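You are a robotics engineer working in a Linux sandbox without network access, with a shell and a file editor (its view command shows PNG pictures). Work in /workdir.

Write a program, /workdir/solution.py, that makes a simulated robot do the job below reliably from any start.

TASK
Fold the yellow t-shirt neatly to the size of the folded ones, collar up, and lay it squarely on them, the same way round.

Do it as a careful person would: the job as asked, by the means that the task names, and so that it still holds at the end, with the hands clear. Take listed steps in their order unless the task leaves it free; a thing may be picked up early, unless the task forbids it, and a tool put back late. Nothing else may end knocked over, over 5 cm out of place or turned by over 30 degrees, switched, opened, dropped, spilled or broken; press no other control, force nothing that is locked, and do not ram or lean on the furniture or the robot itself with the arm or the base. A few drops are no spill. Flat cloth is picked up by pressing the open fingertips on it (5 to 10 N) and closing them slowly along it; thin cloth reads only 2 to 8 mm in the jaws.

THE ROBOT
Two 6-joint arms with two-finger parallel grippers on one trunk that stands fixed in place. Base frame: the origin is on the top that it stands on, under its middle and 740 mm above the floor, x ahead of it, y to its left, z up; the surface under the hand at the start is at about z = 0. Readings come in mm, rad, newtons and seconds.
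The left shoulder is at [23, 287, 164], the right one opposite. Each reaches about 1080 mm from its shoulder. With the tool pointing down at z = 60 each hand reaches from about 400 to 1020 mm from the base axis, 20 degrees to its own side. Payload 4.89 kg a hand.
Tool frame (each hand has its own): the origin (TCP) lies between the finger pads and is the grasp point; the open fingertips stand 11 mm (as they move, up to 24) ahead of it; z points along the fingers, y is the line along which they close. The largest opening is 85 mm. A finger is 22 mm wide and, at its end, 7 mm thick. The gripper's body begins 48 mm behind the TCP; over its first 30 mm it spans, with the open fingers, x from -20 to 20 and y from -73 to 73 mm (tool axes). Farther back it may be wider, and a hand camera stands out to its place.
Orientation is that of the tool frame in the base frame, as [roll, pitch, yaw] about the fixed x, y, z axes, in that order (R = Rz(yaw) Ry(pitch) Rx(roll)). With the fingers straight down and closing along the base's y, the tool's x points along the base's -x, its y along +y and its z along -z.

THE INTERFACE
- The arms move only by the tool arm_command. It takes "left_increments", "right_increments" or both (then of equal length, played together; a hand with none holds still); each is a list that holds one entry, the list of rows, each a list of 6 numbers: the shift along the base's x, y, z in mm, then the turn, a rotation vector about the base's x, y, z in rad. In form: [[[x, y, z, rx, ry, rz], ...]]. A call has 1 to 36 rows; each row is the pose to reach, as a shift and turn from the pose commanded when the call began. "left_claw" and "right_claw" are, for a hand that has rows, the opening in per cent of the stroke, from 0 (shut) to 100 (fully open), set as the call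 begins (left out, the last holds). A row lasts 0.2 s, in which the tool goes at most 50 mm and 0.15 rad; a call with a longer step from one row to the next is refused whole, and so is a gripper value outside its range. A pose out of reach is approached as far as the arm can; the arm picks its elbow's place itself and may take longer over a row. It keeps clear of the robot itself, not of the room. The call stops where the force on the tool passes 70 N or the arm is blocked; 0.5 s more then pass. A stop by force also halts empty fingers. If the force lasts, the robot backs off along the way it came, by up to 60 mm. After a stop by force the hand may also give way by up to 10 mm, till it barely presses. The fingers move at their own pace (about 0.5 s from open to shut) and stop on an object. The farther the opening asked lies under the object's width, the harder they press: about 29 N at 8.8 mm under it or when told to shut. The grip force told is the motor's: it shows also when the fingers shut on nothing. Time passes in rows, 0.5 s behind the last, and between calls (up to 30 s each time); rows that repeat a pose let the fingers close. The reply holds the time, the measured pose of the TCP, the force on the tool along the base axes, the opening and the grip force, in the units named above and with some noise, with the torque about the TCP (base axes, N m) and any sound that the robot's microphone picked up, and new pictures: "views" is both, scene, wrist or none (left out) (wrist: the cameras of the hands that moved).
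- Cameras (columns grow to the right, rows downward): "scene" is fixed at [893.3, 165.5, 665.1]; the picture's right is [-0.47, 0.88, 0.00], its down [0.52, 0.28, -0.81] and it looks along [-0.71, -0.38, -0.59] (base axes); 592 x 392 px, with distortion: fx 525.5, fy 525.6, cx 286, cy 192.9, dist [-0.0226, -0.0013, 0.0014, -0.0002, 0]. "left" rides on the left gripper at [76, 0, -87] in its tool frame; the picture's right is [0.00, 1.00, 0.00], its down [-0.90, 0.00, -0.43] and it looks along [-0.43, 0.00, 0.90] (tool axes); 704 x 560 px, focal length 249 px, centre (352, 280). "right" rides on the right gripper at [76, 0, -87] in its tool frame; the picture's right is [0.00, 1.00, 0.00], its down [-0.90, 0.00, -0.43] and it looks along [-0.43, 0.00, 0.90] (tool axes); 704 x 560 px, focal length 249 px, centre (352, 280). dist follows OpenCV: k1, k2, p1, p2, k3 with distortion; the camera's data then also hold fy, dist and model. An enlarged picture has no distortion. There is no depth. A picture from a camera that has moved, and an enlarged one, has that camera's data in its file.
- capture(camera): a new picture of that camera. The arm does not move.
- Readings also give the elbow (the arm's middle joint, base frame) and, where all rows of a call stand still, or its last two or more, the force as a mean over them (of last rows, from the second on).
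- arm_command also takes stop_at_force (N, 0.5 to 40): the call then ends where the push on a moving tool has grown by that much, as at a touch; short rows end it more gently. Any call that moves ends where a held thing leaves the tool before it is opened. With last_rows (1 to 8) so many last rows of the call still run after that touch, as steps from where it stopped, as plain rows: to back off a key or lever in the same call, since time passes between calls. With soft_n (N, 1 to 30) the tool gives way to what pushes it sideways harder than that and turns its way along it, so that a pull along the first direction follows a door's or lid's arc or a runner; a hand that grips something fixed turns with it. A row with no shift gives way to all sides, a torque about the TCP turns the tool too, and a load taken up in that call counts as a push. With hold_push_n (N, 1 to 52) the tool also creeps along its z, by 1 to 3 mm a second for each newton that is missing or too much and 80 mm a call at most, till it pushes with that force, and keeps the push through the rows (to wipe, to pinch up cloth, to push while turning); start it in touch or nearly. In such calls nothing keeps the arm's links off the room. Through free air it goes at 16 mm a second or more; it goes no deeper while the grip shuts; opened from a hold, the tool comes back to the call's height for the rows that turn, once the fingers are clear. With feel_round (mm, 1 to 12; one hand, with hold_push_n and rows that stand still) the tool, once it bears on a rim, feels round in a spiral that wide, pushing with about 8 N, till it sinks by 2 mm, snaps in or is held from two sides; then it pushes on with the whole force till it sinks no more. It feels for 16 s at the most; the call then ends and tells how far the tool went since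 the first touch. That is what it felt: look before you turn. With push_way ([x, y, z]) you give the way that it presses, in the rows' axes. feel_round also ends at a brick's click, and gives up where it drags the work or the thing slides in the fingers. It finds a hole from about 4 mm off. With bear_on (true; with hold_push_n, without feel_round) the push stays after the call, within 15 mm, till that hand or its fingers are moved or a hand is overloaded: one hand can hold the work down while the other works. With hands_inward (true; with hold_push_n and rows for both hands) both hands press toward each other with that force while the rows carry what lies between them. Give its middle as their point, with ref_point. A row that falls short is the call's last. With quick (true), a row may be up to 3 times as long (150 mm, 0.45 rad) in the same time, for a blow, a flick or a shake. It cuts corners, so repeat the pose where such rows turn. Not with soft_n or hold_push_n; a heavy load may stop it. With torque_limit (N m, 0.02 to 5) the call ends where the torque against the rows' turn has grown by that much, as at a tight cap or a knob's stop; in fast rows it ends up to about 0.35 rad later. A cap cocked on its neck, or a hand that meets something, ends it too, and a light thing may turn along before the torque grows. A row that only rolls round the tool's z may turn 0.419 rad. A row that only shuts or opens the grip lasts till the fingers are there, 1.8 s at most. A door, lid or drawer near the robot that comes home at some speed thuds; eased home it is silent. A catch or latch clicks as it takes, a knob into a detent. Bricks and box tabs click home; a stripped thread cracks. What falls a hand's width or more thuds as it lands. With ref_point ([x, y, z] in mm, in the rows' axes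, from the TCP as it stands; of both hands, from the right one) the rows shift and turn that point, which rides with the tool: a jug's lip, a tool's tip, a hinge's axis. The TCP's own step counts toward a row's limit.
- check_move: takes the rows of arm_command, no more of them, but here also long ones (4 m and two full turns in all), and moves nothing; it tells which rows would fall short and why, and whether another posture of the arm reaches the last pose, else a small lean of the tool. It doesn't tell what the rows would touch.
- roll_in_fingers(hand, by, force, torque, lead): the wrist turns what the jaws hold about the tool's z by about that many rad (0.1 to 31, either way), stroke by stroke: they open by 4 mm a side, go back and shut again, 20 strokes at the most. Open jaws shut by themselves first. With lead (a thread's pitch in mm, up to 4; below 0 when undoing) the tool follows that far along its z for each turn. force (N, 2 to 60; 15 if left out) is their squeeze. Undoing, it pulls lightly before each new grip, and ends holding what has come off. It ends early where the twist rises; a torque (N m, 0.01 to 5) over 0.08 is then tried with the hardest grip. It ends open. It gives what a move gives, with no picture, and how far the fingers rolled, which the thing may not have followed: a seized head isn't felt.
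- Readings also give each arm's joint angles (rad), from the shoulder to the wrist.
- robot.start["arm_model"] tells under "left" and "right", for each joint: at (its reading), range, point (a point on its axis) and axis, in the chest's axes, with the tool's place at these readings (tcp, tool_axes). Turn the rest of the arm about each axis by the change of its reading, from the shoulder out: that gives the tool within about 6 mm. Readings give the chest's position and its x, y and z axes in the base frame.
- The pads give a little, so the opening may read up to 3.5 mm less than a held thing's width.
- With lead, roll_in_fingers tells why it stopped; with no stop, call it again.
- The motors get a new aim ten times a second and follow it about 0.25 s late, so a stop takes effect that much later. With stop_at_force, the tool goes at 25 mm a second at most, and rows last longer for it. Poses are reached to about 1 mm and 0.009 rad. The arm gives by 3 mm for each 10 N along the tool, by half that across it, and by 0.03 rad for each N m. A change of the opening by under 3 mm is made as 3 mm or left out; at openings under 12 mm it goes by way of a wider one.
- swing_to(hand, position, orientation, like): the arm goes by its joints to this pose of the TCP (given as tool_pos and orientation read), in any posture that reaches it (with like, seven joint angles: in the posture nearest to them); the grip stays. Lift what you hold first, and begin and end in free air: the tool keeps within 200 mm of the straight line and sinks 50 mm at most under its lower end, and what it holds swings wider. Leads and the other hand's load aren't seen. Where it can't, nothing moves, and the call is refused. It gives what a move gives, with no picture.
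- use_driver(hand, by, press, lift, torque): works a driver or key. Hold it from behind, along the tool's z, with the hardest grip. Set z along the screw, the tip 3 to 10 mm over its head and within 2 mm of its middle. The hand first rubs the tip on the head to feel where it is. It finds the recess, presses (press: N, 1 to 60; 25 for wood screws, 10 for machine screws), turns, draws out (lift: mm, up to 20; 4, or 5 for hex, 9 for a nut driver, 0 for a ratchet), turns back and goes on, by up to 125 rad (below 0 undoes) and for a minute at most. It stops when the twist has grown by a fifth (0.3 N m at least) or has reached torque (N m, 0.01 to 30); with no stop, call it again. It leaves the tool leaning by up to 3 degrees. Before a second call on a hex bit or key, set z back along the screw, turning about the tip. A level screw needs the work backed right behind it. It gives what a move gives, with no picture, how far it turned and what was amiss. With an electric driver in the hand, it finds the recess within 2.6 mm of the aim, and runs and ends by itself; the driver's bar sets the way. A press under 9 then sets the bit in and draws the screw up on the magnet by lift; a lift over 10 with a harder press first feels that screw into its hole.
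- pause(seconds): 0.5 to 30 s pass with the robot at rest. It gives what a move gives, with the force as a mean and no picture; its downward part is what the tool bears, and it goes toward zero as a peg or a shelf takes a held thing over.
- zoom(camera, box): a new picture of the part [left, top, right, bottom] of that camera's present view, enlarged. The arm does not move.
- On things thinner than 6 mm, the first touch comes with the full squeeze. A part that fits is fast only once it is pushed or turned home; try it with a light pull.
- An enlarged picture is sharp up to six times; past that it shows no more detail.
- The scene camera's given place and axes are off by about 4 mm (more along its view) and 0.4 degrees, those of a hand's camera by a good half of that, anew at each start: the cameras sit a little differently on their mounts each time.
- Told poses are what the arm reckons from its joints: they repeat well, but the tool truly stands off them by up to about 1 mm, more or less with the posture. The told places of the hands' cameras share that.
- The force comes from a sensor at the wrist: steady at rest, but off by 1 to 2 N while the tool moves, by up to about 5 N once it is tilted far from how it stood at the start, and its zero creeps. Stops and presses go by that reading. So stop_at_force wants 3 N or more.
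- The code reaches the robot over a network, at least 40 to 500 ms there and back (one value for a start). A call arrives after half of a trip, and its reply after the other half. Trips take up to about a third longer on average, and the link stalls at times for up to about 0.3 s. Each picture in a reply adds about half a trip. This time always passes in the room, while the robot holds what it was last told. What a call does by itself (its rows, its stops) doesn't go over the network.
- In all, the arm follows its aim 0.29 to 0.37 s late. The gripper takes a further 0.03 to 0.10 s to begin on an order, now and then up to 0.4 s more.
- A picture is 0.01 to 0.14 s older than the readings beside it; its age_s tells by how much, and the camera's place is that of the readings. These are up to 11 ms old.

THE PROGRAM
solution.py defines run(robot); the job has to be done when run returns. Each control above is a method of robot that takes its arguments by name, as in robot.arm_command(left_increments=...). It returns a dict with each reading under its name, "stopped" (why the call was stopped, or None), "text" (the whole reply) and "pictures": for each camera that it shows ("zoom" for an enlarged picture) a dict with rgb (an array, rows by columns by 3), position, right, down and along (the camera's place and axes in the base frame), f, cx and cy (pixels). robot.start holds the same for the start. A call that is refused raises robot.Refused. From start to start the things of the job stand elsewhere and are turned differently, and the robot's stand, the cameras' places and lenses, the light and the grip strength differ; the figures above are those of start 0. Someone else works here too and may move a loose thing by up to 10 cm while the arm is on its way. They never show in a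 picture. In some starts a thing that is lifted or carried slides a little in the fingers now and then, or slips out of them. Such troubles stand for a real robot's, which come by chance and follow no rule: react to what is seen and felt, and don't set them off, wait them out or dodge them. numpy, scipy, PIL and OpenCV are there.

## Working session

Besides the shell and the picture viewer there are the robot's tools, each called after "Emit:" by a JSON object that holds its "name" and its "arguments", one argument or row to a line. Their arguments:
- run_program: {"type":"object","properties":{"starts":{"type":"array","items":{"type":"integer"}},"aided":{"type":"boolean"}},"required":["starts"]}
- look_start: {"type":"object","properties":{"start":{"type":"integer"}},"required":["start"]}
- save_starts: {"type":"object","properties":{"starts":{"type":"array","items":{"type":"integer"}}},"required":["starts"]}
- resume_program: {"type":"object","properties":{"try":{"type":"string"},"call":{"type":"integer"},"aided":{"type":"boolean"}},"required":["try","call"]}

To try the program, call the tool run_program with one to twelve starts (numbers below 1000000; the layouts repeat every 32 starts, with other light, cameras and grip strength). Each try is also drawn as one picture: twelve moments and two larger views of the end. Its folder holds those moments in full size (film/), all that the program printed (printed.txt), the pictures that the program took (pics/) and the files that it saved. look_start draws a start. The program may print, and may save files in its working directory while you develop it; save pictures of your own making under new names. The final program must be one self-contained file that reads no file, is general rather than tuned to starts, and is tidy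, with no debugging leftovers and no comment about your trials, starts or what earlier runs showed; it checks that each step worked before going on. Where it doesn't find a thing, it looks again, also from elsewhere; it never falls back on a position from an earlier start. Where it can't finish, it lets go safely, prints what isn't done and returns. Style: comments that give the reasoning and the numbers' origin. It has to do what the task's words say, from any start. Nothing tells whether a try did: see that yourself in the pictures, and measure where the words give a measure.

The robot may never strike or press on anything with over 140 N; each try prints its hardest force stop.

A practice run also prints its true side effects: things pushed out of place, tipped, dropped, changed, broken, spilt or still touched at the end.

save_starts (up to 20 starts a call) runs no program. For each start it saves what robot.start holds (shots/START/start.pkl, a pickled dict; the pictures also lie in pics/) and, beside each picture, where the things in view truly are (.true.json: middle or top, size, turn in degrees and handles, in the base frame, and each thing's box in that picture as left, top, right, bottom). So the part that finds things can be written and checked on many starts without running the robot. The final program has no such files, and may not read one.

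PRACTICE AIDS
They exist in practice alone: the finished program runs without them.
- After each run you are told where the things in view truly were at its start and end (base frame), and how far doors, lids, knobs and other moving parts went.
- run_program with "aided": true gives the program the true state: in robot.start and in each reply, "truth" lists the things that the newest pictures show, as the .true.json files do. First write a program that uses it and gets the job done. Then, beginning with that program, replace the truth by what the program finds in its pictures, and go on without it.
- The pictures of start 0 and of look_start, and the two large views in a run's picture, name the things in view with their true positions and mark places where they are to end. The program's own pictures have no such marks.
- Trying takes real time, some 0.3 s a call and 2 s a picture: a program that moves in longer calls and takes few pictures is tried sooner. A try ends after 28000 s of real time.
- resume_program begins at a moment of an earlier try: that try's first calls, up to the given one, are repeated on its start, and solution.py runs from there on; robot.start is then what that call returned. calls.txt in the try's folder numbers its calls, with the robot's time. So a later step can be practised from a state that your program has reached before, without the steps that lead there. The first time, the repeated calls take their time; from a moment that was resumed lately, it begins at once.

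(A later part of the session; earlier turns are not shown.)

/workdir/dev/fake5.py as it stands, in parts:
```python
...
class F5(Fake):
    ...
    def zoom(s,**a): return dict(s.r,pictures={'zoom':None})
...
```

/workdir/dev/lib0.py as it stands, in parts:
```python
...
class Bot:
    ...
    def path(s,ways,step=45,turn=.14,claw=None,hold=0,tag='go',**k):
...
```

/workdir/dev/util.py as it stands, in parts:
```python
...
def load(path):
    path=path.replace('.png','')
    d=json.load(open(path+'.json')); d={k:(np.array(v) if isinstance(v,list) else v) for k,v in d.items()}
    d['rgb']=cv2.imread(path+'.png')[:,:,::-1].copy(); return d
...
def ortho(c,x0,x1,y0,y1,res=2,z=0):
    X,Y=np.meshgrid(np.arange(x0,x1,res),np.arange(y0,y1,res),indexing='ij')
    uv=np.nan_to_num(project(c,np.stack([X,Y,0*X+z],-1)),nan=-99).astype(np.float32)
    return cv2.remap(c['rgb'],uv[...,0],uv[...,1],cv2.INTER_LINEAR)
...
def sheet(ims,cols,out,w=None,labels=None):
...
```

View /workdir/tmp/a.png

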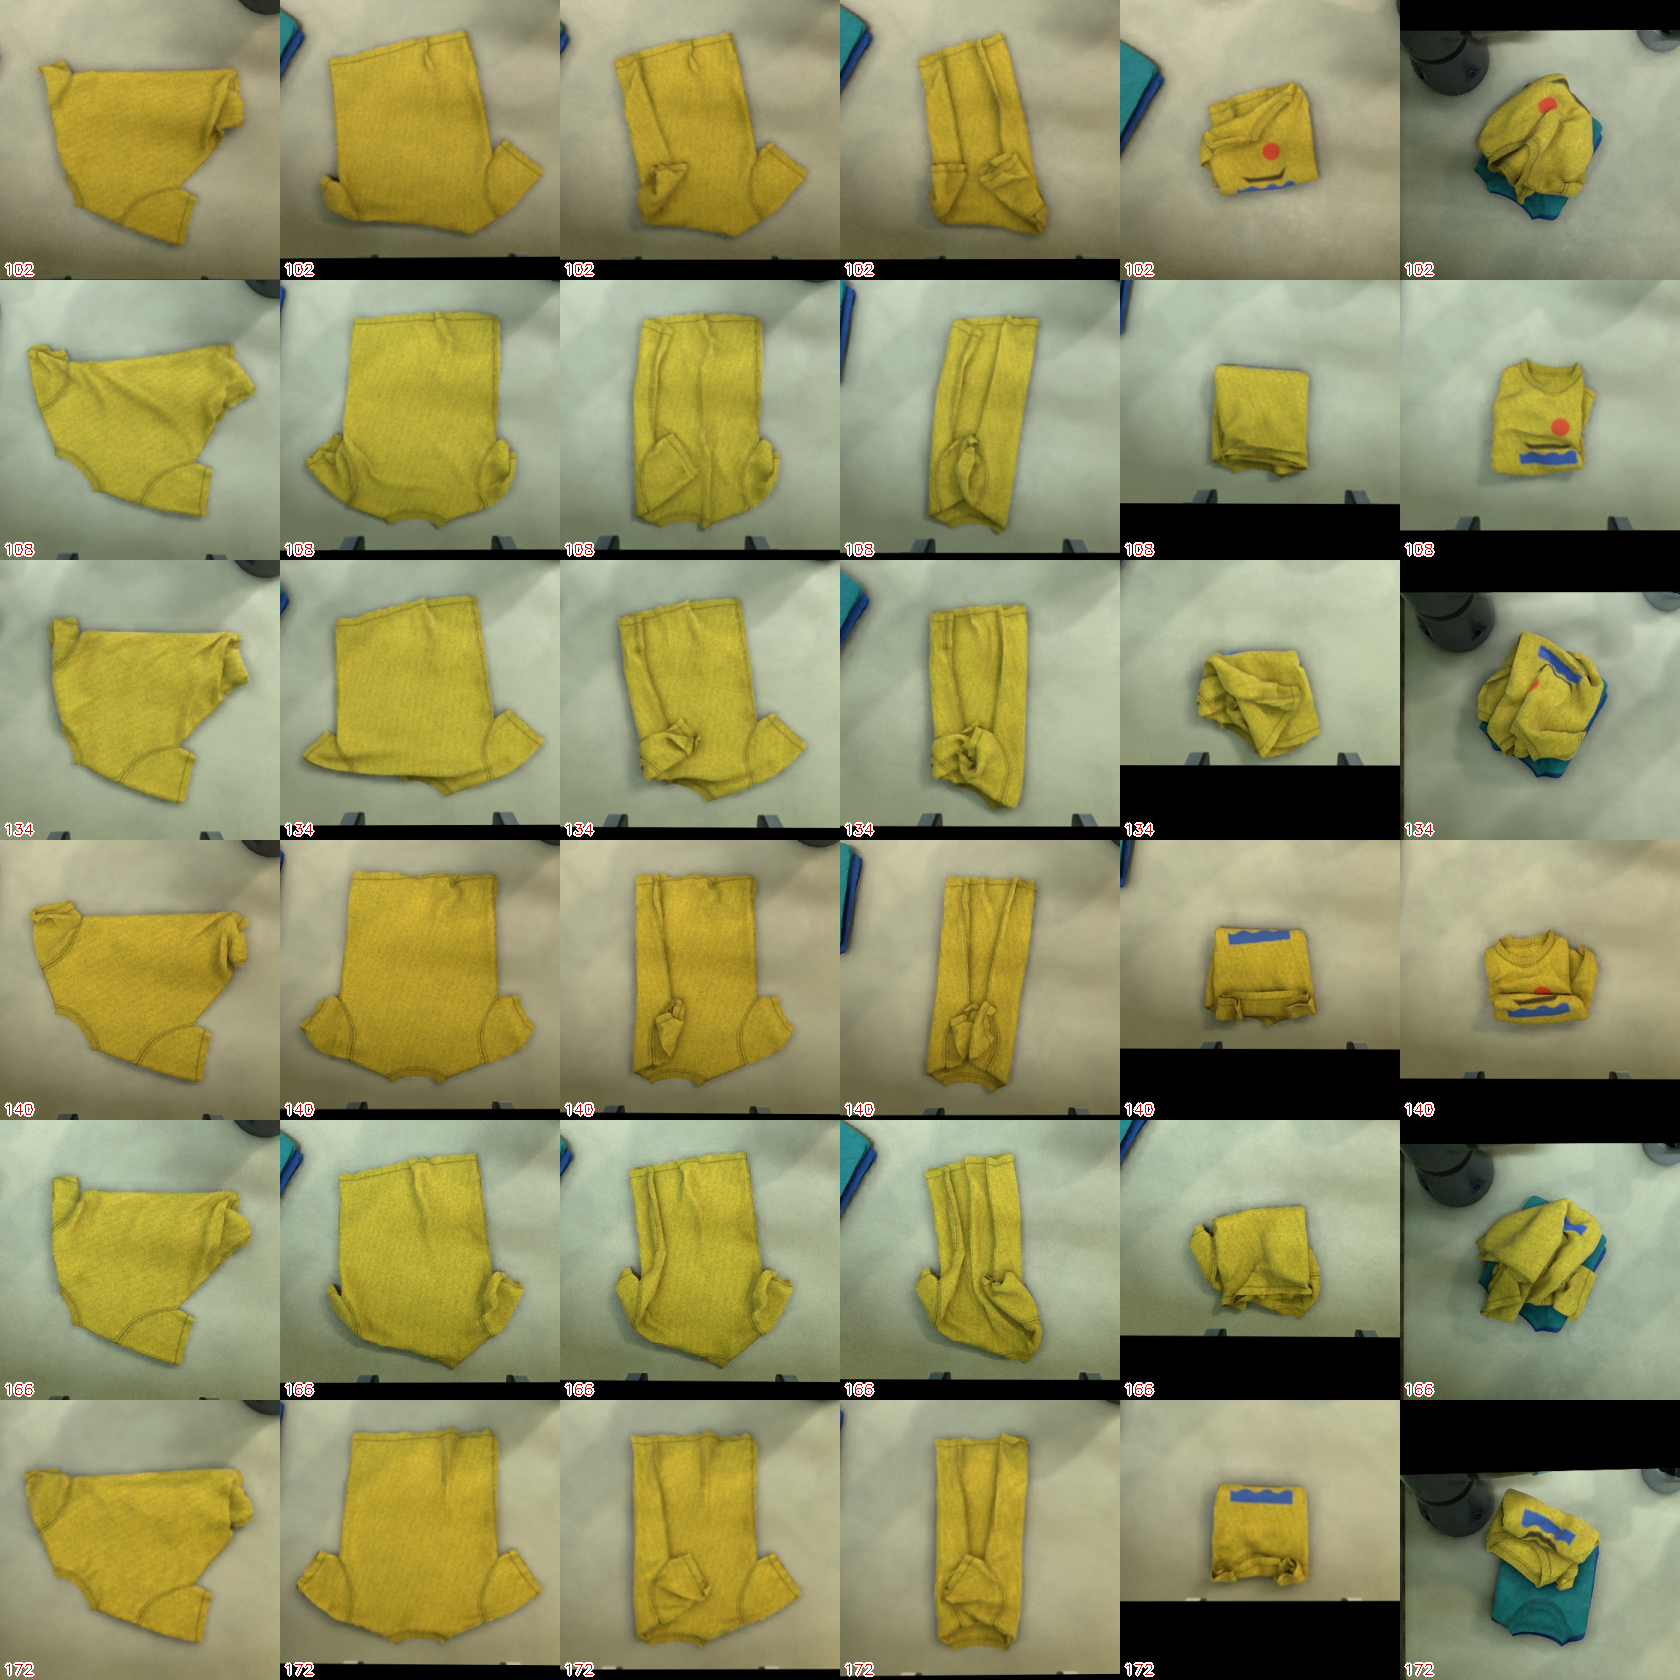

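```bash
cd /workdir; for k in 108 140 76 44; do echo == $k; grep -v TRUTH runs/013_start$k/log.txt | cut -c1-260 | sed -e "s/'left_claw': [0-9.]*, //; s/arm_com //; s/real //" | tail -$([ $k = 44 ] && echo 42 || echo 10) | cut -c1-190; done; grep TRUTH runs/013_start44/log.txt | cut -c1-420 | tail -7; python3 - <<'E'
import sys; sys.path.insert(0,'dev')
from util import *
ims=[];lab=[]
for k in (38,108,140,76):
    ims.append(load(sorted(glob.glob(f'runs/013_start{k}/pics/*scene.png'))[-1])['rgb']); lab.append(k)
    c=load(sorted(glob.glob(f'runs/013_start{k}/pics/*zoom.png'))[-1]); ims.append(np.clip(ortho(c,320,594,-40,320,res=.7,z=25)*1.4,0,255).astype(np.uint8)); lab.append(k)
sheet(ims,4,'tmp/a.png',w=450,labels=lab)
E
```

```text
== 108
plan {'left': np.float64(-1.57), 'right': np.float64(1.57)} gap 18 strain 0.0
  #44 17r {'right_claw': 65.9} 8/1327 t 129.7 | l [425, 181, 79] F[-0.3, -0.1, 0.2] o56.2 | r [416, 40, 79] F[-0.1, -0.3, 0.3] o55.9 
  #45 9r {'stop_at_force': 5} 40/1367 t 132.6 | l [425, 180, 28] F[-0.4, 0.4, 3.5] o56.2 | r [416, 41, 28] F[0.6, 0.1, 4.5] o56.2 
  #46 3r {'hold_push_n': 8} 29/1396 t 134.0 | l [426, 180, 26] F[0.0, 0.6, 6.7] o56.6 | r [416, 41, 28] F[0.1, -0.4, 7.2] o56.2 
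  #47 1r {'hold_push_n': 7, 'right_claw': 0.0} 62/1458 t 136.5 | l [426, 180, 32] F[1.6, -0.9, 8.1] o8.0 | r [416, 41, 32] F[-0.6, 0.0, 7.3] o7.6 
  #48 25r {'views': 'scene'} 149/1607 t 142.4 | l [289, 211, 270] F[-0.2, -0.3, -0.6] o7.6 | r [290, 70, 271] F[0.2, 0.3, -0.4] o7.2 
  #49 13r {} 67/1674 t 145.9 | l [534, 210, 39] F[-0.5, 0.7, 0.2] o7.6 | r [534, 70, 39] F[-1.7, 0.9, 2.7] o7.2 
  #50 1r {'right_claw': 52.9} 14/1689 t 147.1 | l [534, 210, 39] F[-0.5, 0.8, -0.2] o45.6 | r [534, 70, 39] F[-1.4, 0.1, 1.9] o45.2 
  #51 19r {'right_claw': 58.8} 20/1709 t 151.8 | l [484, 150, 523] F[-0.5, 0.7, -0.6] o50.5 | r [480, -280, 354] F[-0.1, 0.3, -0.2] o50.2 
  #52 zoom 0r {'camera': 'left', 'box': [162, 10, 542, 312]} 2/1710 t None 
== 140
plan {'left': np.float64(-1.57), 'right': np.float64(1.57)} gap 18 strain 0.42
  #44 17r {'right_claw': 65.9} 7/1305 t 121.3 | l [471, 172, 79] F[0.2, -0.3, 0.6] o55.9 | r [468, 31, 80] F[-0.6, -0.3, 0.6] o56.2 
  #45 9r {'stop_at_force': 5} 41/1346 t 124.5 | l [471, 171, 30] F[-0.5, 0.2, 3.0] o55.9 | r [468, 32, 30] F[-0.3, -0.3, 4.1] o56.2 stopped in row 9 (right hand): the force on the tool chang
  #46 3r {'hold_push_n': 8} 24/1371 t 125.8 | l [471, 171, 29] F[-0.4, 0.8, 5.8] o55.9 | r [468, 32, 29] F[-0.9, -0.1, 6.6] o57.0 
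  #47 1r {'hold_push_n': 7, 'right_claw': 0.0} 61/1432 t 128.1 | l [471, 171, 32] F[0.5, 0.1, 8.0] o6.7 | r [469, 32, 34] F[-0.5, 0.8, 8.5] o8.1 
  #48 28r {'views': 'scene'} 174/1606 t 134.4 | l [289, 210, 271] F[0.2, -0.3, 0.0] o6.3 | r [288, 70, 271] F[-0.8, 0.4, -0.7] o7.8 
  #49 13r {} 56/1661 t 137.8 | l [535, 210, 39] F[-1.1, -1.8, 2.6] o5.9 | r [535, 70, 40] F[-2.8, 2.4, 4.3] o7.0 
  #50 1r {'right_claw': 52.9} 13/1674 t 138.9 | l [535, 210, 39] F[-1.0, -0.8, 0.9] o45.1 | r [534, 70, 38] F[-1.9, 1.2, 0.6] o45.1 
  #51 19r {'right_claw': 58.8} 28/1702 t 143.5 | l [484, 150, 524] F[-0.3, 0.3, 0.3] o50.0 | r [480, -280, 354] F[0.1, 0.3, 0.1] o50.3 
  #52 zoom 0r {'camera': 'left', 'box': [162, 10, 542, 312]} 2/1704 t None 
== 76
plan {'left': np.float64(-1.57), 'right': np.float64(1.57)} gap 18 strain 0.14
  #44 17r {'right_claw': 65.9} 6/1387 t 132.1 | l [361, 177, 79] F[0.8, 0.0, 0.2] o55.5 | r [350, 38, 79] F[-0.1, -0.1, 0.3] o56.5 
  #45 9r {'stop_at_force': 5} 29/1416 t 135.3 | l [362, 176, 31] F[-0.1, 0.5, 3.8] o56.0 | r [351, 37, 30] F[0.0, -0.8, 0.5] o56.5 stopped in row 9 (left hand): the force on the tool changed
  #46 3r {'hold_push_n': 8} 26/1442 t 136.9 | l [362, 177, 30] F[0.3, 0.0, 6.0] o56.5 | r [352, 37, 26] F[-0.2, -1.1, 6.2] o56.8 
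  #47 1r {'hold_push_n': 7, 'right_claw': 0.0} 82/1524 t 139.3 | l [363, 176, 34] F[1.1, -0.6, 8.4] o9.5 | r [352, 38, 30] F[-0.1, -0.1, 8.1] o8.5 
  #48 19r {'views': 'scene'} 133/1658 t 144.1 | l [289, 211, 271] F[0.8, 0.1, -0.1] o9.2 | r [290, 68, 270] F[-0.8, -0.2, -0.3] o7.5 
  #49 13r {} 57/1714 t 147.9 | l [534, 210, 39] F[0.5, -1.3, 0.2] o8.8 | r [533, 71, 39] F[-0.6, -0.6, -0.1] o7.5 
  #50 1r {'right_claw': 52.9} 22/1737 t 149.4 | l [534, 210, 39] F[1.0, -1.2, 0.0] o44.8 | r [534, 71, 39] F[-0.6, -1.0, -0.6] o45.5 
  #51 19r {'right_claw': 58.8} 17/1754 t 154.2 | l [485, 149, 523] F[0.5, -0.3, -0.3] o50.0 | r [480, -280, 354] F[-0.1, 0.1, -0.3] o50.5 
  #52 zoom 0r {'camera': 'left', 'box': [162, 10, 542, 312]} 2/1756 t None 
== 44
plan {'left': np.float64(0.0), 'right': np.float64(0.0)} gap 24 strain 0.0
  #19 14r {'right_claw': 30.6} 6/667 t 56.1 | l [219, 2, 42] F[0.1, 0.6, 0.8] o26.5 | r [509, -97, 42] F[0.1, -0.1, 1.0] o25.7 
  #20 3r {} 9/677 t 57.5 | l [220, 2, 27] F[0.0, 0.4, 0.6] o26.5 | r [509, -97, 27] F[-0.1, -0.2, 1.5] o25.7 
  #21 1r {'hold_push_n': 7, 'right_claw': 0.0} 19/696 t 59.2 | l [220, 2, 26] F[-1.2, 1.0, 5.9] o2.3 | r [509, -97, 27] F[-0.1, -1.4, 8.0] o2.3 
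  #22 14r {} 46/742 t 62.6 | l [219, 62, 37] F[-0.3, 0.0, 0.6] o2.3 | r [507, 163, 36] F[-0.8, -0.1, 1.3] o2.3 
  #23 1r {'right_claw': 30.6} 15/757 t 63.7 | l [219, 62, 36] F[-0.1, 0.4, 0.5] o26.5 | r [507, 163, 36] F[-0.8, -0.1, 1.1] o26.5 
  #24 3r {} 15/773 t 65.0 | l [218, 92, 42] F[0.1, 0.4, 0.3] o26.5 | r [507, 193, 43] F[-0.6, -0.4, 0.0] o26.5 
  #25 16r {'right_claw': 58.8} 12/784 t 68.9 | l [485, 150, 524] F[-0.2, 0.0, -0.5] o50.3 | r [480, -280, 354] F[-0.2, -0.8, 0.4] o50.3 
  #26 zoom 0r {'camera': 'left', 'box': [162, 10, 542, 312]} 2/786 t None 
side -1 [-137.12838442  427.63357806] [-222.90182452  127.63908311]
plan {'left': np.float64(0.0), 'right': np.float64(0.0)} gap 13 strain 0.49
  #27 18r {'right_claw': 30.6} 9/797 t 74.1 | l [215, 264, 39] F[-0.6, -0.3, 0.0] o26.5 | r [506, 351, 42] F[0.4, 0.8, 0.9] o26.5 
  #28 3r {} 15/812 t 75.4 | l [215, 264, 28] F[-4.0, 0.4, 15.5] o26.5 | r [506, 352, 27] F[-0.2, -1.0, 2.0] o26.5 
  #29 1r {'hold_push_n': 7, 'right_claw': 0.0} 19/831 t 76.9 | l [216, 264, 28] F[-0.8, -1.1, 7.3] o3.1 | r [506, 352, 27] F[-0.5, 0.0, 5.8] o0.8 
  #30 14r {} 44/875 t 80.4 | l [204, 180, 37] F[-0.1, 0.5, 1.7] o3.1 | r [505, 94, 36] F[-0.7, 0.5, 1.3] o0.8 
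  #31 1r {'right_claw': 30.6} 14/889 t 81.4 | l [204, 180, 37] F[0.0, 0.2, 0.7] o26.1 | r [505, 94, 36] F[-0.5, 0.2, 1.0] o26.1 
  #32 3r {} 11/900 t 82.7 | l [204, 149, 42] F[-0.3, 0.5, 0.3] o26.5 | r [505, 65, 42] F[-0.4, -0.1, 0.6] o26.1 
  #33 14r {'right_claw': 58.8} 15/915 t 86.2 | l [485, 150, 524] F[-0.7, -0.1, 0.6] o50.3 | r [480, -280, 353] F[-0.5, 0.0, 0.9] o49.9 
  #34 zoom 0r {'camera': 'left', 'box': [162, 10, 542, 312]} 1/917 t None 
hem at 445.2784627155332
plan {'left': np.float64(-1.57), 'right': np.float64(1.57)} gap 19 strain 0.3
  #35 17r {'right_claw': 37.6} 8/925 t 91.2 | l [586, 205, 58] F[0.6, 0.7, 0.5] o32.0 | r [588, 53, 59] F[-0.5, -0.1, 0.5] o32.0 
  #36 6r {'stop_at_force': 5} 18/943 t 93.1 | l [586, 204, 28] F[-0.2, 0.7, 2.0] o32.4 | r [588, 52, 28] F[-0.3, -0.3, 2.6] o32.0 
  #37 3r {'hold_push_n': 8} 18/961 t 94.4 | l [587, 204, 26] F[-1.3, 0.7, 6.8] o32.4 | r [589, 52, 27] F[-0.7, -1.1, 7.2] o32.4 
  #38 1r {'hold_push_n': 7, 'right_claw': 0.0} 92/1053 t 100.0 | l [587, 204, 27] F[0.6, -0.7, 7.3] o5.1 | r [588, 53, 28] F[-0.3, 0.8, 6.9] o3.1 
  #39 18r {} 94/1147 t 104.3 | l [223, 196, 42] F[0.6, 0.8, 1.6] o3.1 | r [222, 44, 41] F[-0.9, 0.5, 1.8] o3.1 
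  #40 1r {'right_claw': 30.6} 21/1168 t 105.4 | l [223, 196, 42] F[0.5, 1.4, 0.8] o26.1 | r [223, 44, 41] F[-1.1, -0.2, 1.5] o26.1 
  #41 3r {} 20/1189 t 106.7 | l [193, 197, 49] F[0.7, 1.8, 1.1] o26.1 | r [195, 45, 48] F[-1.1, 0.1, 0.6] o26.1 
  #42 19r {'right_claw': 58.8} 17/1205 t 111.2 | l [485, 150, 523] F[-0.4, -0.5, 0.3] o49.9 | r [484, -280, 354] F[0.5, 0.7, 0.4] o49.9 
  #43 zoom 0r {'camera': 'left', 'box': [162, 10, 542, 312]} 2/1207 t None 
package [-98.58599297  -2.07232714] [ 95.78219478 208.19927367]
plan {'right': np.float64(1.4)} gap 18 strain 0.94
  #44 17r {'right_claw': 65.9} 6/1214 t 115.6 | r [378, 116, 79] F[0.0, -0.4, 0.8] o56.2 
  #45 9r {'stop_at_force': 5} 22/1236 t 118.4 | r [378, 116, 28] F[-0.8, 0.3, 3.9] o56.6 
  #46 3r {'hold_push_n': 8} 23/1259 t 119.7 | r [378, 116, 27] F[-0.8, 0.3, 5.2] o56.6 
  #47 1r {'hold_push_n': 7, 'right_claw': 0.0} 128/1387 t 125.3 | r [378, 116, 31] F[-0.2, -0.2, 6.8] o7.0 
  #48 36r {'views': 'scene'} 159/1546 t 133.2 | r [362, -241, 310] F[1.8, 0.0, -1.5] o5.9 
  #49 1r {'views': 'scene'} 16/1562 t 134.1 | r [369, -257, 309] F[1.8, -0.1, -1.4] o5.9 
  #50 14r {} 62/1624 t 137.6 | r [135, -207, 76] F[3.7, -0.4, 1.7] o5.9 
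  #51 1r {'right_claw': 52.9} 16/1640 t 138.7 | r [134, -207, 76] F[2.6, -0.8, -1.0] o44.9 
  #52 22r {'views': 'scene'} 45/1684 t 143.7 | r [405, -240, 423] F[-0.2, 0.4, 0.2] o45.2 
  #53 zoom 0r {'camera': 'right', 'box': [162, 10, 542, 312]} 1/1685 t None 
   TRUTH 26 {"name": "yellow t-shirt", "centre": [409.0, 157.0, 5.0], "corners": [[186.0, 276.0, 9.0], [195.0, 27.0, 3.0], [597.0, 47.0, 5.0], [517.0, 370.0, 4.0]], "top_z": 25.0, "own_corners": [[203.0, 67.0, 16.0], [186.0, 276.0, 9.0], [517.0, 370.0, 4.0], [511.0, 175.0, 17.0]], "lies_open": 0.74, "neck": [604.0, 135.0, 2.0]}
   TRUTH 34 {"name": "yellow t-shirt", "centre": [407.0, 129.0, 8.0], "corners": [[179.0, 206.0, 9.0], [196.0, 28.0, 3.0], [596.0, 49.0, 5.0], [600.0, 205.0, 2.0]], "top_z": 42.0, "own_corners": [[202.0, 68.0, 16.0], [191.0, 181.0, 23.0], [483.0, 115.0, 30.0], [506.0, 164.0, 19.0]], "lies_open": 0.51, "neck": [604.0, 137.0, 2.0]}
   TRUTH 43 {"name": "yellow t-shirt", "centre": [306.0, 128.0, 14.0], "corners": [[190.0, 211.0, 7.0], [201.0, 26.0, 2.0], [394.0, 31.0, 15.0], [390.0, 212.0, 31.0]], "top_z": 45.0, "own_corners": [[208.0, 68.0, 11.0], [213.0, 189.0, 20.0], [337.0, 165.0, 10.0], [299.0, 167.0, 20.0]], "lies_open": 0.27, "neck": [203.0, 138.0, 20.0]}
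   TRUTH 48 {"name": "yellow t-shirt", "centre": [351.0, -261.0, 213.0], "corners": [[279.0, -257.0, 282.0], [350.0, -356.0, 155.0], [419.0, -245.0, 135.0], [370.0, -181.0, 269.0]], "top_z": 318.0, "own_corners": [[366.0, -254.0, 82.0], [353.0, -299.0, 83.0], [325.0, -264.0, 232.0], [332.0, -289.0, 212.0]], "lies_open": 0.11, "neck": [391.0, -322.0, 152.0]}
   TRUTH 49 {"name": "yellow t-shirt", "centre": [361.0, -277.0, 212.0], "corners": [[289.0, -284.0, 280.0], [376.0, -371.0, 153.0], [425.0, -249.0, 135.0], [369.0, -195.0, 270.0]], "top_z": 317.0, "own_corners": [[375.0, -266.0, 82.0], [368.0, -315.0, 81.0], [335.0, -284.0, 230.0], [346.0, -308.0, 211.0]], "lies_open": 0.11, "neck": [411.0, -330.0, 151.0]}
   TRUTH 52 {"name": "yellow t-shirt", "centre": [169.0, -245.0, 64.0], "corners": [[73.0, -239.0, 72.0], [203.0, -361.0, 50.0], [275.0, -195.0, 57.0], [121.0, -154.0, 50.0]], "top_z": 98.0, "own_corners": [[275.0, -215.0, 65.0], [271.0, -324.0, 44.0], [142.0, -249.0, 58.0], [168.0, -288.0, 64.0]], "lies_open": 0.21, "neck": [251.0, -286.0, 76.0]}
   TRUTH 53 {"name": "yellow t-shirt", "centre": [169.0, -245.0, 64.0], "corners": [[73.0, -239.0, 72.0], [203.0, -361.0, 50.0], [275.0, -195.0, 57.0], [121.0, -154.0, 50.0]], "top_z": 98.0, "own_corners": [[275.0, -215.0, 65.0], [271.0, -324.0, 44.0], [142.0, -249.0, 58.0], [168.0, -288.0, 64.0]], "lies_open": 0.21, "neck": [251.0, -286.0, 76.0]}
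```

View /workdir/tmp/a.png

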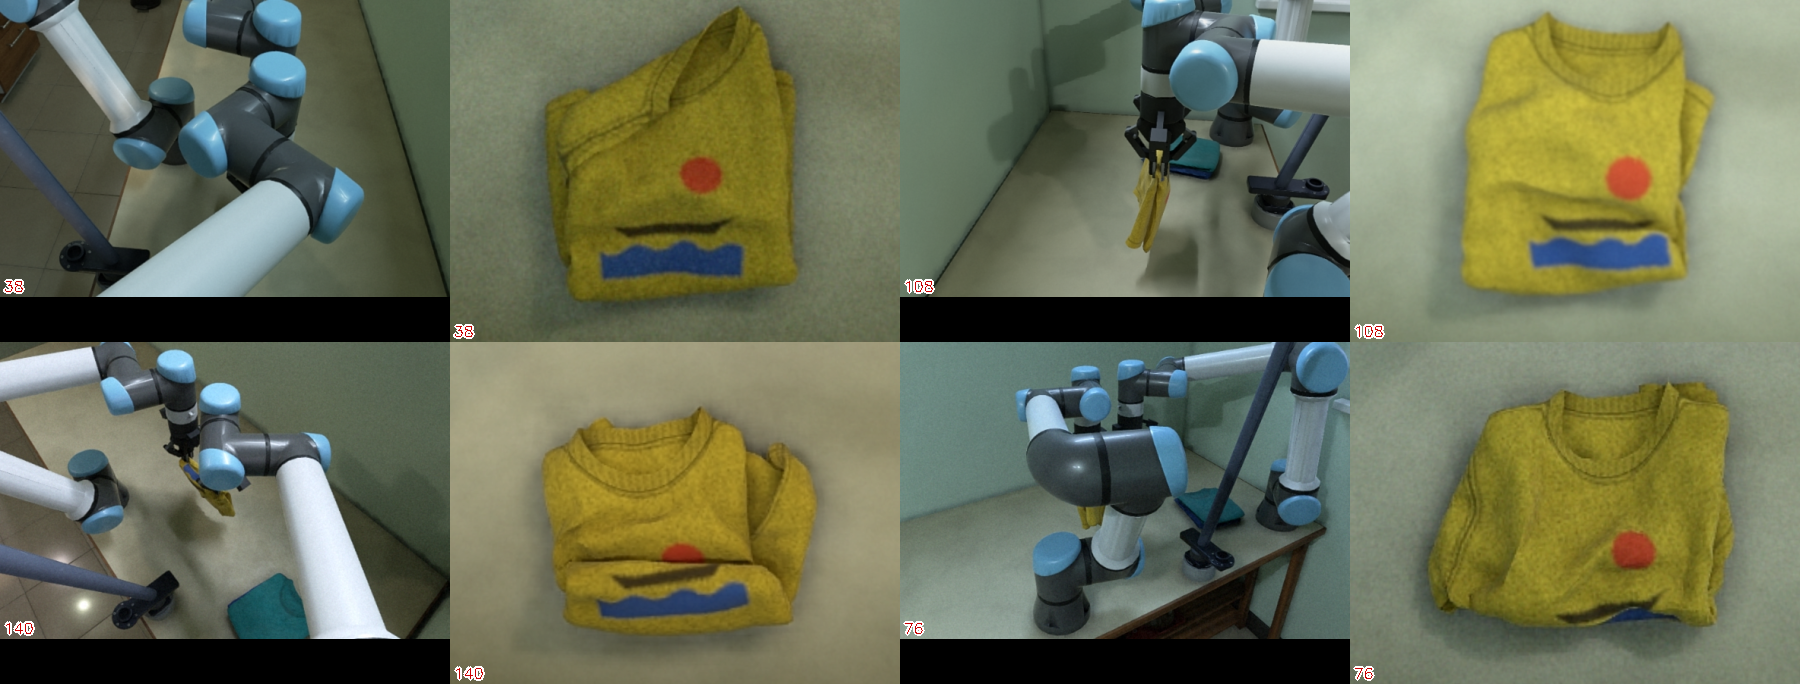

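```bash
cd /workdir; ls; ls src dev runs; cat src/p0_head.py src/p1_arm.py
```

```text
dev
pics
runs
shots
solution.py
src
start0
tmp
dev:
build.py
devlib.py
e2.py
e3.py
e4.py
e5.py
e6.py
fake0.py
fake5.py
feas.py
guard.py
kin.py
layouts.py
lib0.py
mont.py
ov2.py
overview.py
t_collar.py
t_fit.py
t_probe.py
t_probe2.py
util.py

runs:
002_start1
004_start0
005_start0
005_start1
005_start15
005_start8
006_start0
006_start13
006_start15
006_start17
006_start18
006_start19
006_start21
006_start25
006_start26
006_start29
006_start8
006_start9
009_start102
009_start108
009_start12
009_start134
009_start140
009_start166
009_start172
009_start38
009_start44
009_start6
009_start70
009_start76
010_start102
010_start108
010_start12
010_start134
010_start140
010_start166
010_start172
010_start38
010_start44
010_start6
010_start70
010_start76
011_start6
012_start0
012_start23
012_start6
013_start102
013_start108
013_start12
013_start134
013_start140
013_start166
013_start172
013_start38
013_start44
013_start6
013_start70
013_start76

src:
p0_head.py
p1_arm.py
p2_see.py
"""Fold the yellow t-shirt and lay it on the pile of folded ones."""
import cv2
import numpy as np
from scipy import ndimage, optimize
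from scipy.spatial.transform import Rotation

HANDS = ("left", "right")
UP = np.array([0.0, 0.0, 1.0])


class Trouble(Exception):
    """A step that did not work and cannot simply be repeated."""


def unit(v):
    v = np.asarray(v, float)
    return v / max(np.linalg.norm(v), 1e-9)


def heading(v):
    return np.arctan2(v[1], v[0])


def direction(angle):
    return np.array([np.cos(angle), np.sin(angle)])


def across(v):
    """The plane vector turned a quarter turn to the left."""
    return np.array([-v[1], v[0]])


def wrap(angle, period=2 * np.pi):
    return (angle + period / 2) % period - period / 2


def at(xy, z):
    return np.array([xy[0], xy[1], z], float)


# ---------------------------------------------------------------- the arms

# Shut fingertips stand 24 mm ahead of the TCP. Every place in this program is that of the
# fingertips, so that the tool can lean without moving the cloth that it holds.
TIP = 24.0
FINGERS_DOWN = np.diag([-1.0, 1.0, -1.0])
# Link lengths and sideways offsets in mm, read off arm_model.
UPPER_ARM, FOREARM, WRIST_LINK, TOOL_LINK = 425.0, 392.0, 100.0, 242.0
SHOULDER_OFFSET, ELBOW_OFFSET, WRIST_OFFSET = 138.0, 7.0, 134.0
# The robot's own mast as balls (x, y, z, radius): foot, bracket, and the pole that leans back.
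MAST = np.array([[0, 0, 20, 55], [58, 0, 105, 35], [0, 0, 105, 42], [-60, 0, 105, 42]]
                + [[-0.215 * (z - 110), 0, z, 34] for z in range(150, 800, 45)], float)
CLEARANCE = 12.0  # kept between a link and anything else, on top of the rounded-up radii
# The robot itself stops short of its own shoulder and of the other arm by so much more.
OWN_MARGIN, OTHER_MARGIN = 32.0, 12.0
LEANS = np.array([[0.0, 0.0]] + [np.radians(size) * direction(turn)
                                 for size in (8, 16, 24, 32, 40, 50)
                                 for turn in np.arange(12) * np.pi / 6])


def tool_axes(yaw, leans):
    """Tool frames for fingers down, turned by yaw and then leant by level rotation vectors."""
    leans = np.atleast_2d(leans)
    lean = Rotation.from_rotvec(np.c_[leans, np.zeros(len(leans))])
    return (lean * Rotation.from_rotvec(yaw * UP)).as_matrix() @ FINGERS_DOWN


class Arm:
    """The links of one arm as a chain of balls, for any number of tool poses at once."""

    # Link, the places of its balls along it, and their radius (housings rounded up).
    LINKS = (("base", (0, 0.5), 70), ("shoulder", (0, 0.5, 1), 63),
             ("upper", (0.15, 0.3, 0.45, 0.6, 0.75, 0.9), 52), ("elbow", (0, 0.5, 1), 62),
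             ("fore", (0.15, 0.3, 0.45, 0.6, 0.75, 0.9), 46), ("wrist1", (0, 0.5, 1), 46),
             ("wrist2", (0, 0.5), 46), ("tool", (0, 0.33, 0.67, 1), 44),
             ("camera", (1,), 28), ("jaws", (0, 1), 30), ("fingers", (0, 1), 20))
    NAMES = np.array([name for name, places, _ in LINKS for _ in places])
    RADII = np.array([radius for _, places, radius in LINKS for _ in places], float)
    ROOT = np.isin(NAMES, ("base", "shoulder", "upper"))
    HAND = np.isin(NAMES, ("tool", "camera", "jaws", "fingers"))

    def __init__(self, hand, start):
        self.mirror = 1.0 if hand == "right" else -1.0
        self.base = np.array(start["arm_model"][hand]["point"][0]) + start["chest position"]

    def balls(self, tip, axes):
        """Ball centres for each pose, and how far (mm) the pose is inside the arm's range."""
        z = axes[:, :, 2]
        tcp = tip - TIP * z
        wrist3 = tcp - TOOL_LINK * z
        out = wrist3 - self.base
        radius = np.hypot(out[:, 0], out[:, 1])
        swing = np.arctan2(out[:, 1], out[:, 0]) - self.mirror * np.arcsin(
            WRIST_OFFSET / np.maximum(radius, WRIST_OFFSET))
        ahead = np.stack([np.cos(swing), np.sin(swing), 0 * swing], 1)
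        inward = self.mirror * np.cross(UP, ahead)
        link = self.mirror * np.cross(z, inward)
        link /= np.maximum(np.linalg.norm(link, axis=1, keepdims=True), 1e-6)
        wrist2 = wrist3 - WRIST_LINK * link
        wrist1 = wrist2 - (WRIST_OFFSET - ELBOW_OFFSET) * inward
        far, high = ((wrist1 - self.base) * ahead).sum(1), wrist1[:, 2] - self.base[2]
        span = np.maximum(np.hypot(far, high), 1.0)
        rise = np.arctan2(high, far) + np.arccos(np.clip(
            (UPPER_ARM ** 2 + span ** 2 - FOREARM ** 2) / (2 * UPPER_ARM * span), -1, 1))
        elbow = self.base + UPPER_ARM * (np.cos(rise)[:, None] * ahead + np.sin(rise)[:, None] * UP)
        base = np.broadcast_to(self.base, tcp.shape)
        jaw, finger = 42 * axes[:, :, 1], 14 * axes[:, :, 1]
        ends = {"base": (base - 130 * UP, base), "shoulder": (base, base + 150 * inward),
                "upper": (base + SHOULDER_OFFSET * inward, elbow + SHOULDER_OFFSET * inward),
                "elbow": (elbow + 150 * inward, elbow), "fore": (elbow, wrist1),
                "wrist1": (wrist1 - 15 * inward, wrist2), "wrist2": (wrist2 - 15 * link, wrist3),
                "tool": (wrist3 - 15 * z, tcp - 100 * z),
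                "camera": (tcp, tcp + 76 * axes[:, :, 0] - 92 * z),
                "jaws": (tcp - 55 * z - jaw, tcp - 55 * z + jaw),
                "fingers": (tcp - finger, tcp + finger)}
        centres = np.stack([ends[name][0] + place * (ends[name][1] - ends[name][0])
                            for name, places, _ in self.LINKS for place in places], 1)
        # The last joint turns 175 degrees either way from where the camera faces the wrist.
        twist = np.arccos(np.clip(-(axes[:, :, 0] * link).sum(1), -1, 1))
        room = np.min([UPPER_ARM + FOREARM - span, span - 130, radius - WRIST_OFFSET - 25,
                       300 * (np.radians(168) - twist)], 0)
        return centres, room

    def clearance(self, tip, axes, walls, others):
        """Least gap (mm) of each pose to the walls, the table, the mast, itself and other balls."""
        centres, room = self.balls(tip, axes)
        moving = centres[:, self.NAMES != "base"]
        radii = self.RADII[self.NAMES != "base", None]
        gaps = [room, (moving[:, :, :2] - radii - walls[0]).min((1, 2)),
                (walls[1] - radii - moving[:, :, :2]).min((1, 2))]
        raised = ~np.isin(self.NAMES, ("base", "fingers"))
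        gaps.append((centres[:, raised, 2] - self.RADII[raised]).min(1))
        for balls, keep in ((MAST, 0), (others, OTHER_MARGIN)):
            if balls is not None:
                gaps.append(ball_gap(centres, self.RADII, balls[None, :, :3], balls[:, 3]) - keep)
        for outer, inner, keep in ((self.HAND | (self.NAMES == "wrist2"), self.ROOT, OWN_MARGIN),
                                   (self.HAND, self.NAMES == "fore", 0)):
            gaps.append(ball_gap(centres[:, outer], self.RADII[outer],
                                 centres[:, inner], self.RADII[inner]) - keep)
        return np.min(gaps, 0)


def ball_gap(a, radii_a, b, radii_b):
    """Least gap between two sets of balls, for each pose."""
    squares = (a * a).sum(2)[:, :, None] + (b * b).sum(2)[:, None] - 2 * a @ b.transpose(0, 2, 1)
    return (np.sqrt(np.maximum(squares, 0)) - radii_a[:, None] - radii_b).min((1, 2))


class Pose:
    """Where the fingertips are to be. Unless a lean is given, the planner picks the one nearest to
    the wish that clears the room; "level" keeps both fingertips at one height, as a pinch needs."""

    def __init__(self, tip, yaw, lean=None, wish=(0.0, 0.0)):
        self.tip, self.yaw, self.lean = np.asarray(tip, float), float(yaw), lean
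        self.wish = np.asarray(wish, float)

    def leans(self):
        if self.lean is None:
            return np.r_[[self.wish], LEANS]
        if isinstance(self.lean, str):
            return np.radians(np.arange(-40, 41, 4))[:, None] * across(direction(self.yaw))
        return np.atleast_2d(self.lean)

    def axes(self):
        return tool_axes(self.yaw, self.lean)[0]


class Plan:
    """Ways with their leans chosen and points put between, and the least gap (mm) along them."""

    def __init__(self, ways, given, gap):
        self.ways, self.given, self.gap = ways, given, gap
        self.strain = max(np.linalg.norm(p.lean - p.wish) for way in ways.values() for p in way[1:])

    def part(self, first, last=None):
        """The stretch that leads to the given points number `first` to `last`, counted from 0."""
        begin, end = self.given[first], self.given[-1 if last is None else last + 1]
        return {hand: way[begin + 1:end + 1] for hand, way in self.ways.items()}


class Planner:
    """Chooses the tool's lean along a way so that no link meets a wall or the other arm."""

    def __init__(self, start):
        self.arms = {hand: Arm(hand, start) for hand in HANDS}
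        self.walls = np.array([[-2000.0, -2000.0], [2000.0, 2000.0]])

    def balls(self, hand, pose):
        centres, _ = self.arms[hand].balls(pose.tip[None], pose.axes()[None])
        return np.c_[centres[0], Arm.RADII]

    def gaps(self, hand, pose, others=None):
        leans = pose.leans()
        tips = np.tile(pose.tip, (len(leans), 1))
        return self.arms[hand].clearance(tips, tool_axes(pose.yaw, leans), self.walls, others)

    def _lean_along(self, hand, poses, others):
        """Dynamic programming over the way: little lean, changing slowly, always clear."""
        total, last, back, gaps = None, None, [], []
        for pose, balls in zip(poses, others):
            leans = pose.leans()
            gaps.append(self.gaps(hand, pose, balls))
            cost = np.linalg.norm(leans - pose.wish, axis=1)
            cost += 0.3 * np.maximum(CLEARANCE + 6 - gaps[-1], 0)
            if total is None:
                total = cost
            else:
                step = total + 8 * (((leans - pose.wish)[:, None] - last) ** 2).sum(2)
                back.append(step.argmin(1))
                total = cost + step.min(1)
            last = leans - pose.wish
        picks = [int(total.argmin())]
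        for table in reversed(back):
            picks.insert(0, int(table[picks[0]]))
        chosen = [Pose(p.tip, p.yaw, p.leans()[i], p.wish) for p, i in zip(poses, picks)]
        return chosen, [g[i] for g, i in zip(gaps, picks)]

    def plan(self, ways):
        """ways: for each hand a list of poses, all of one length, or one pose for a hand at rest."""
        moving = [hand for hand in ways if len(ways[hand]) > 1] or list(ways)
        dense, given = {hand: [ways[hand][0]] for hand in moving}, [0]
        for i in range(1, len(ways[moving[0]])):
            count = int(np.ceil(max(max(np.linalg.norm(ways[h][i].tip - ways[h][i - 1].tip) / 95,
                                        abs(ways[h][i].yaw - ways[h][i - 1].yaw) / 0.55, 1)
                                    for h in moving)))
            for hand in moving:
                a, b = ways[hand][i - 1], ways[hand][i]
                dense[hand] += [Pose(a.tip + (b.tip - a.tip) * k, a.yaw + (b.yaw - a.yaw) * k,
                                     wish=a.wish + (b.wish - a.wish) * k)
                                for k in np.arange(1, count) / count] + [b]
            given.append(given[-1] + count)
        length = len(dense[moving[0]])
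        balls = {hand: [None] * length for hand in HANDS}
        for hand in set(ways) - set(moving):
            balls[hand] = [self.balls(hand, ways[hand][0])] * length
        chosen, gaps = {}, {}
        # With two hands on the move, each gives way to the other in turn.
        for turn, hand in enumerate(moving * (2 if len(moving) > 1 else 1)):
            other = HANDS[1 - HANDS.index(hand)]
            chosen[hand], gaps[hand] = self._lean_along(hand, dense[hand], balls[other])
            balls[hand] = [self.balls(hand, pose) for pose in chosen[hand]]
            if turn == 1 and min(min(g) for g in gaps.values()) >= CLEARANCE + 6:
                break
        # A way may begin in a tight spot, as long as it gets no tighter.
        least = min(min(g[1:] or g) + max(CLEARANCE - g[0], 0) * (len(g) > 1) for g in gaps.values())
        return Plan(chosen, given, least)


class Hands:
    """Moves the arms along planned ways and keeps the newest readings."""

    def __init__(self, robot):
        self.robot, self.reply = robot, robot.start
        self.planner = Planner(robot.start)
        self.yaw = {hand: 0.0 for hand in HANDS}

    def pose(self, hand):
        axes = Rotation.from_euler("xyz", self.reply[hand + "_orientation"]).as_matrix()
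        z = axes[:, 2]
        pivot = np.cross(-UP, z)
        lean = unit(pivot) * np.arctan2(np.linalg.norm(pivot), -z[2])
        y = Rotation.from_rotvec(-lean).apply(axes[:, 1])
        self.yaw[hand] += wrap(heading(y) - np.pi / 2 - self.yaw[hand])
        return Pose(self.reply[hand + "_tool_pos"] + TIP * z, self.yaw[hand], lean[:2], lean[:2])

    def opening(self, hand):
        return self.reply[hand + "_opening"]

    def plan(self, ways):
        return self.planner.plan({h: [self.pose(h)] + list(ways.get(h, [])) for h in HANDS})

    def command(self, rows, opening=None, **options):
        for hand in rows:
            options[hand + "_increments"] = [np.asarray(rows[hand]).tolist()]
            if opening is not None:
                options[hand + "_claw"] = min(opening / 0.85, 100.0)
        self.reply = self.robot.arm_command(**options)
        return self.reply["stopped"]

    def move(self, ways, step=48.0, opening=None, **options):
        """Follow the ways at `step` mm a row. Returns why the robot stopped short, or None."""
        plan = self.plan(ways)
        if plan.gap < CLEARANCE - 8:
            raise Trouble("the arms have no room for a move")
        chosen = plan.ways
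        track = {hand: [] for hand in chosen}
        for i in range(1, len(next(iter(chosen.values())))):
            legs = {}
            for hand, poses in chosen.items():
                a, b = poses[i - 1], poses[i]
                turn = Rotation.from_matrix(b.axes() @ a.axes().T).as_rotvec()
                legs[hand] = a, b.tip - a.tip, turn
            count = int(np.ceil(max(max(np.linalg.norm(shift) / step, np.linalg.norm(turn) / 0.14,
                                        (np.linalg.norm(shift) + TIP * np.linalg.norm(turn)) / 49, 1)
                                    for _, shift, turn in legs.values())))
            for hand, (a, shift, turn) in legs.items():
                for k in np.arange(1, count + 1) / count:
                    axes = Rotation.from_rotvec(k * turn).as_matrix() @ a.axes()
                    track[hand].append((a.tip + k * shift - TIP * axes[:, 2], axes))
        origin = {hand: (p[0].tip - TIP * p[0].axes()[:, 2], p[0].axes()) for hand, p in chosen.items()}
        for first in range(0, len(next(iter(track.values()))), 36):
            rows = {}
            for hand in track:
                part, (tcp0, axes0) = track[hand][first:first + 36], origin[hand]
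                rows[hand] = [np.r_[tcp - tcp0, Rotation.from_matrix(axes @ axes0.T).as_rotvec()]
                              for tcp, axes in part]
                origin[hand] = part[-1]
            stopped = self.command(rows, opening, **options)
            if stopped:
                return stopped
        self.yaw.update({hand: poses[-1].yaw for hand, poses in chosen.items()})
        return None

    def stay(self, hands, rows=1, opening=None, **options):
        return self.command({hand: np.zeros((rows, 6)) for hand in hands}, opening, **options)
```

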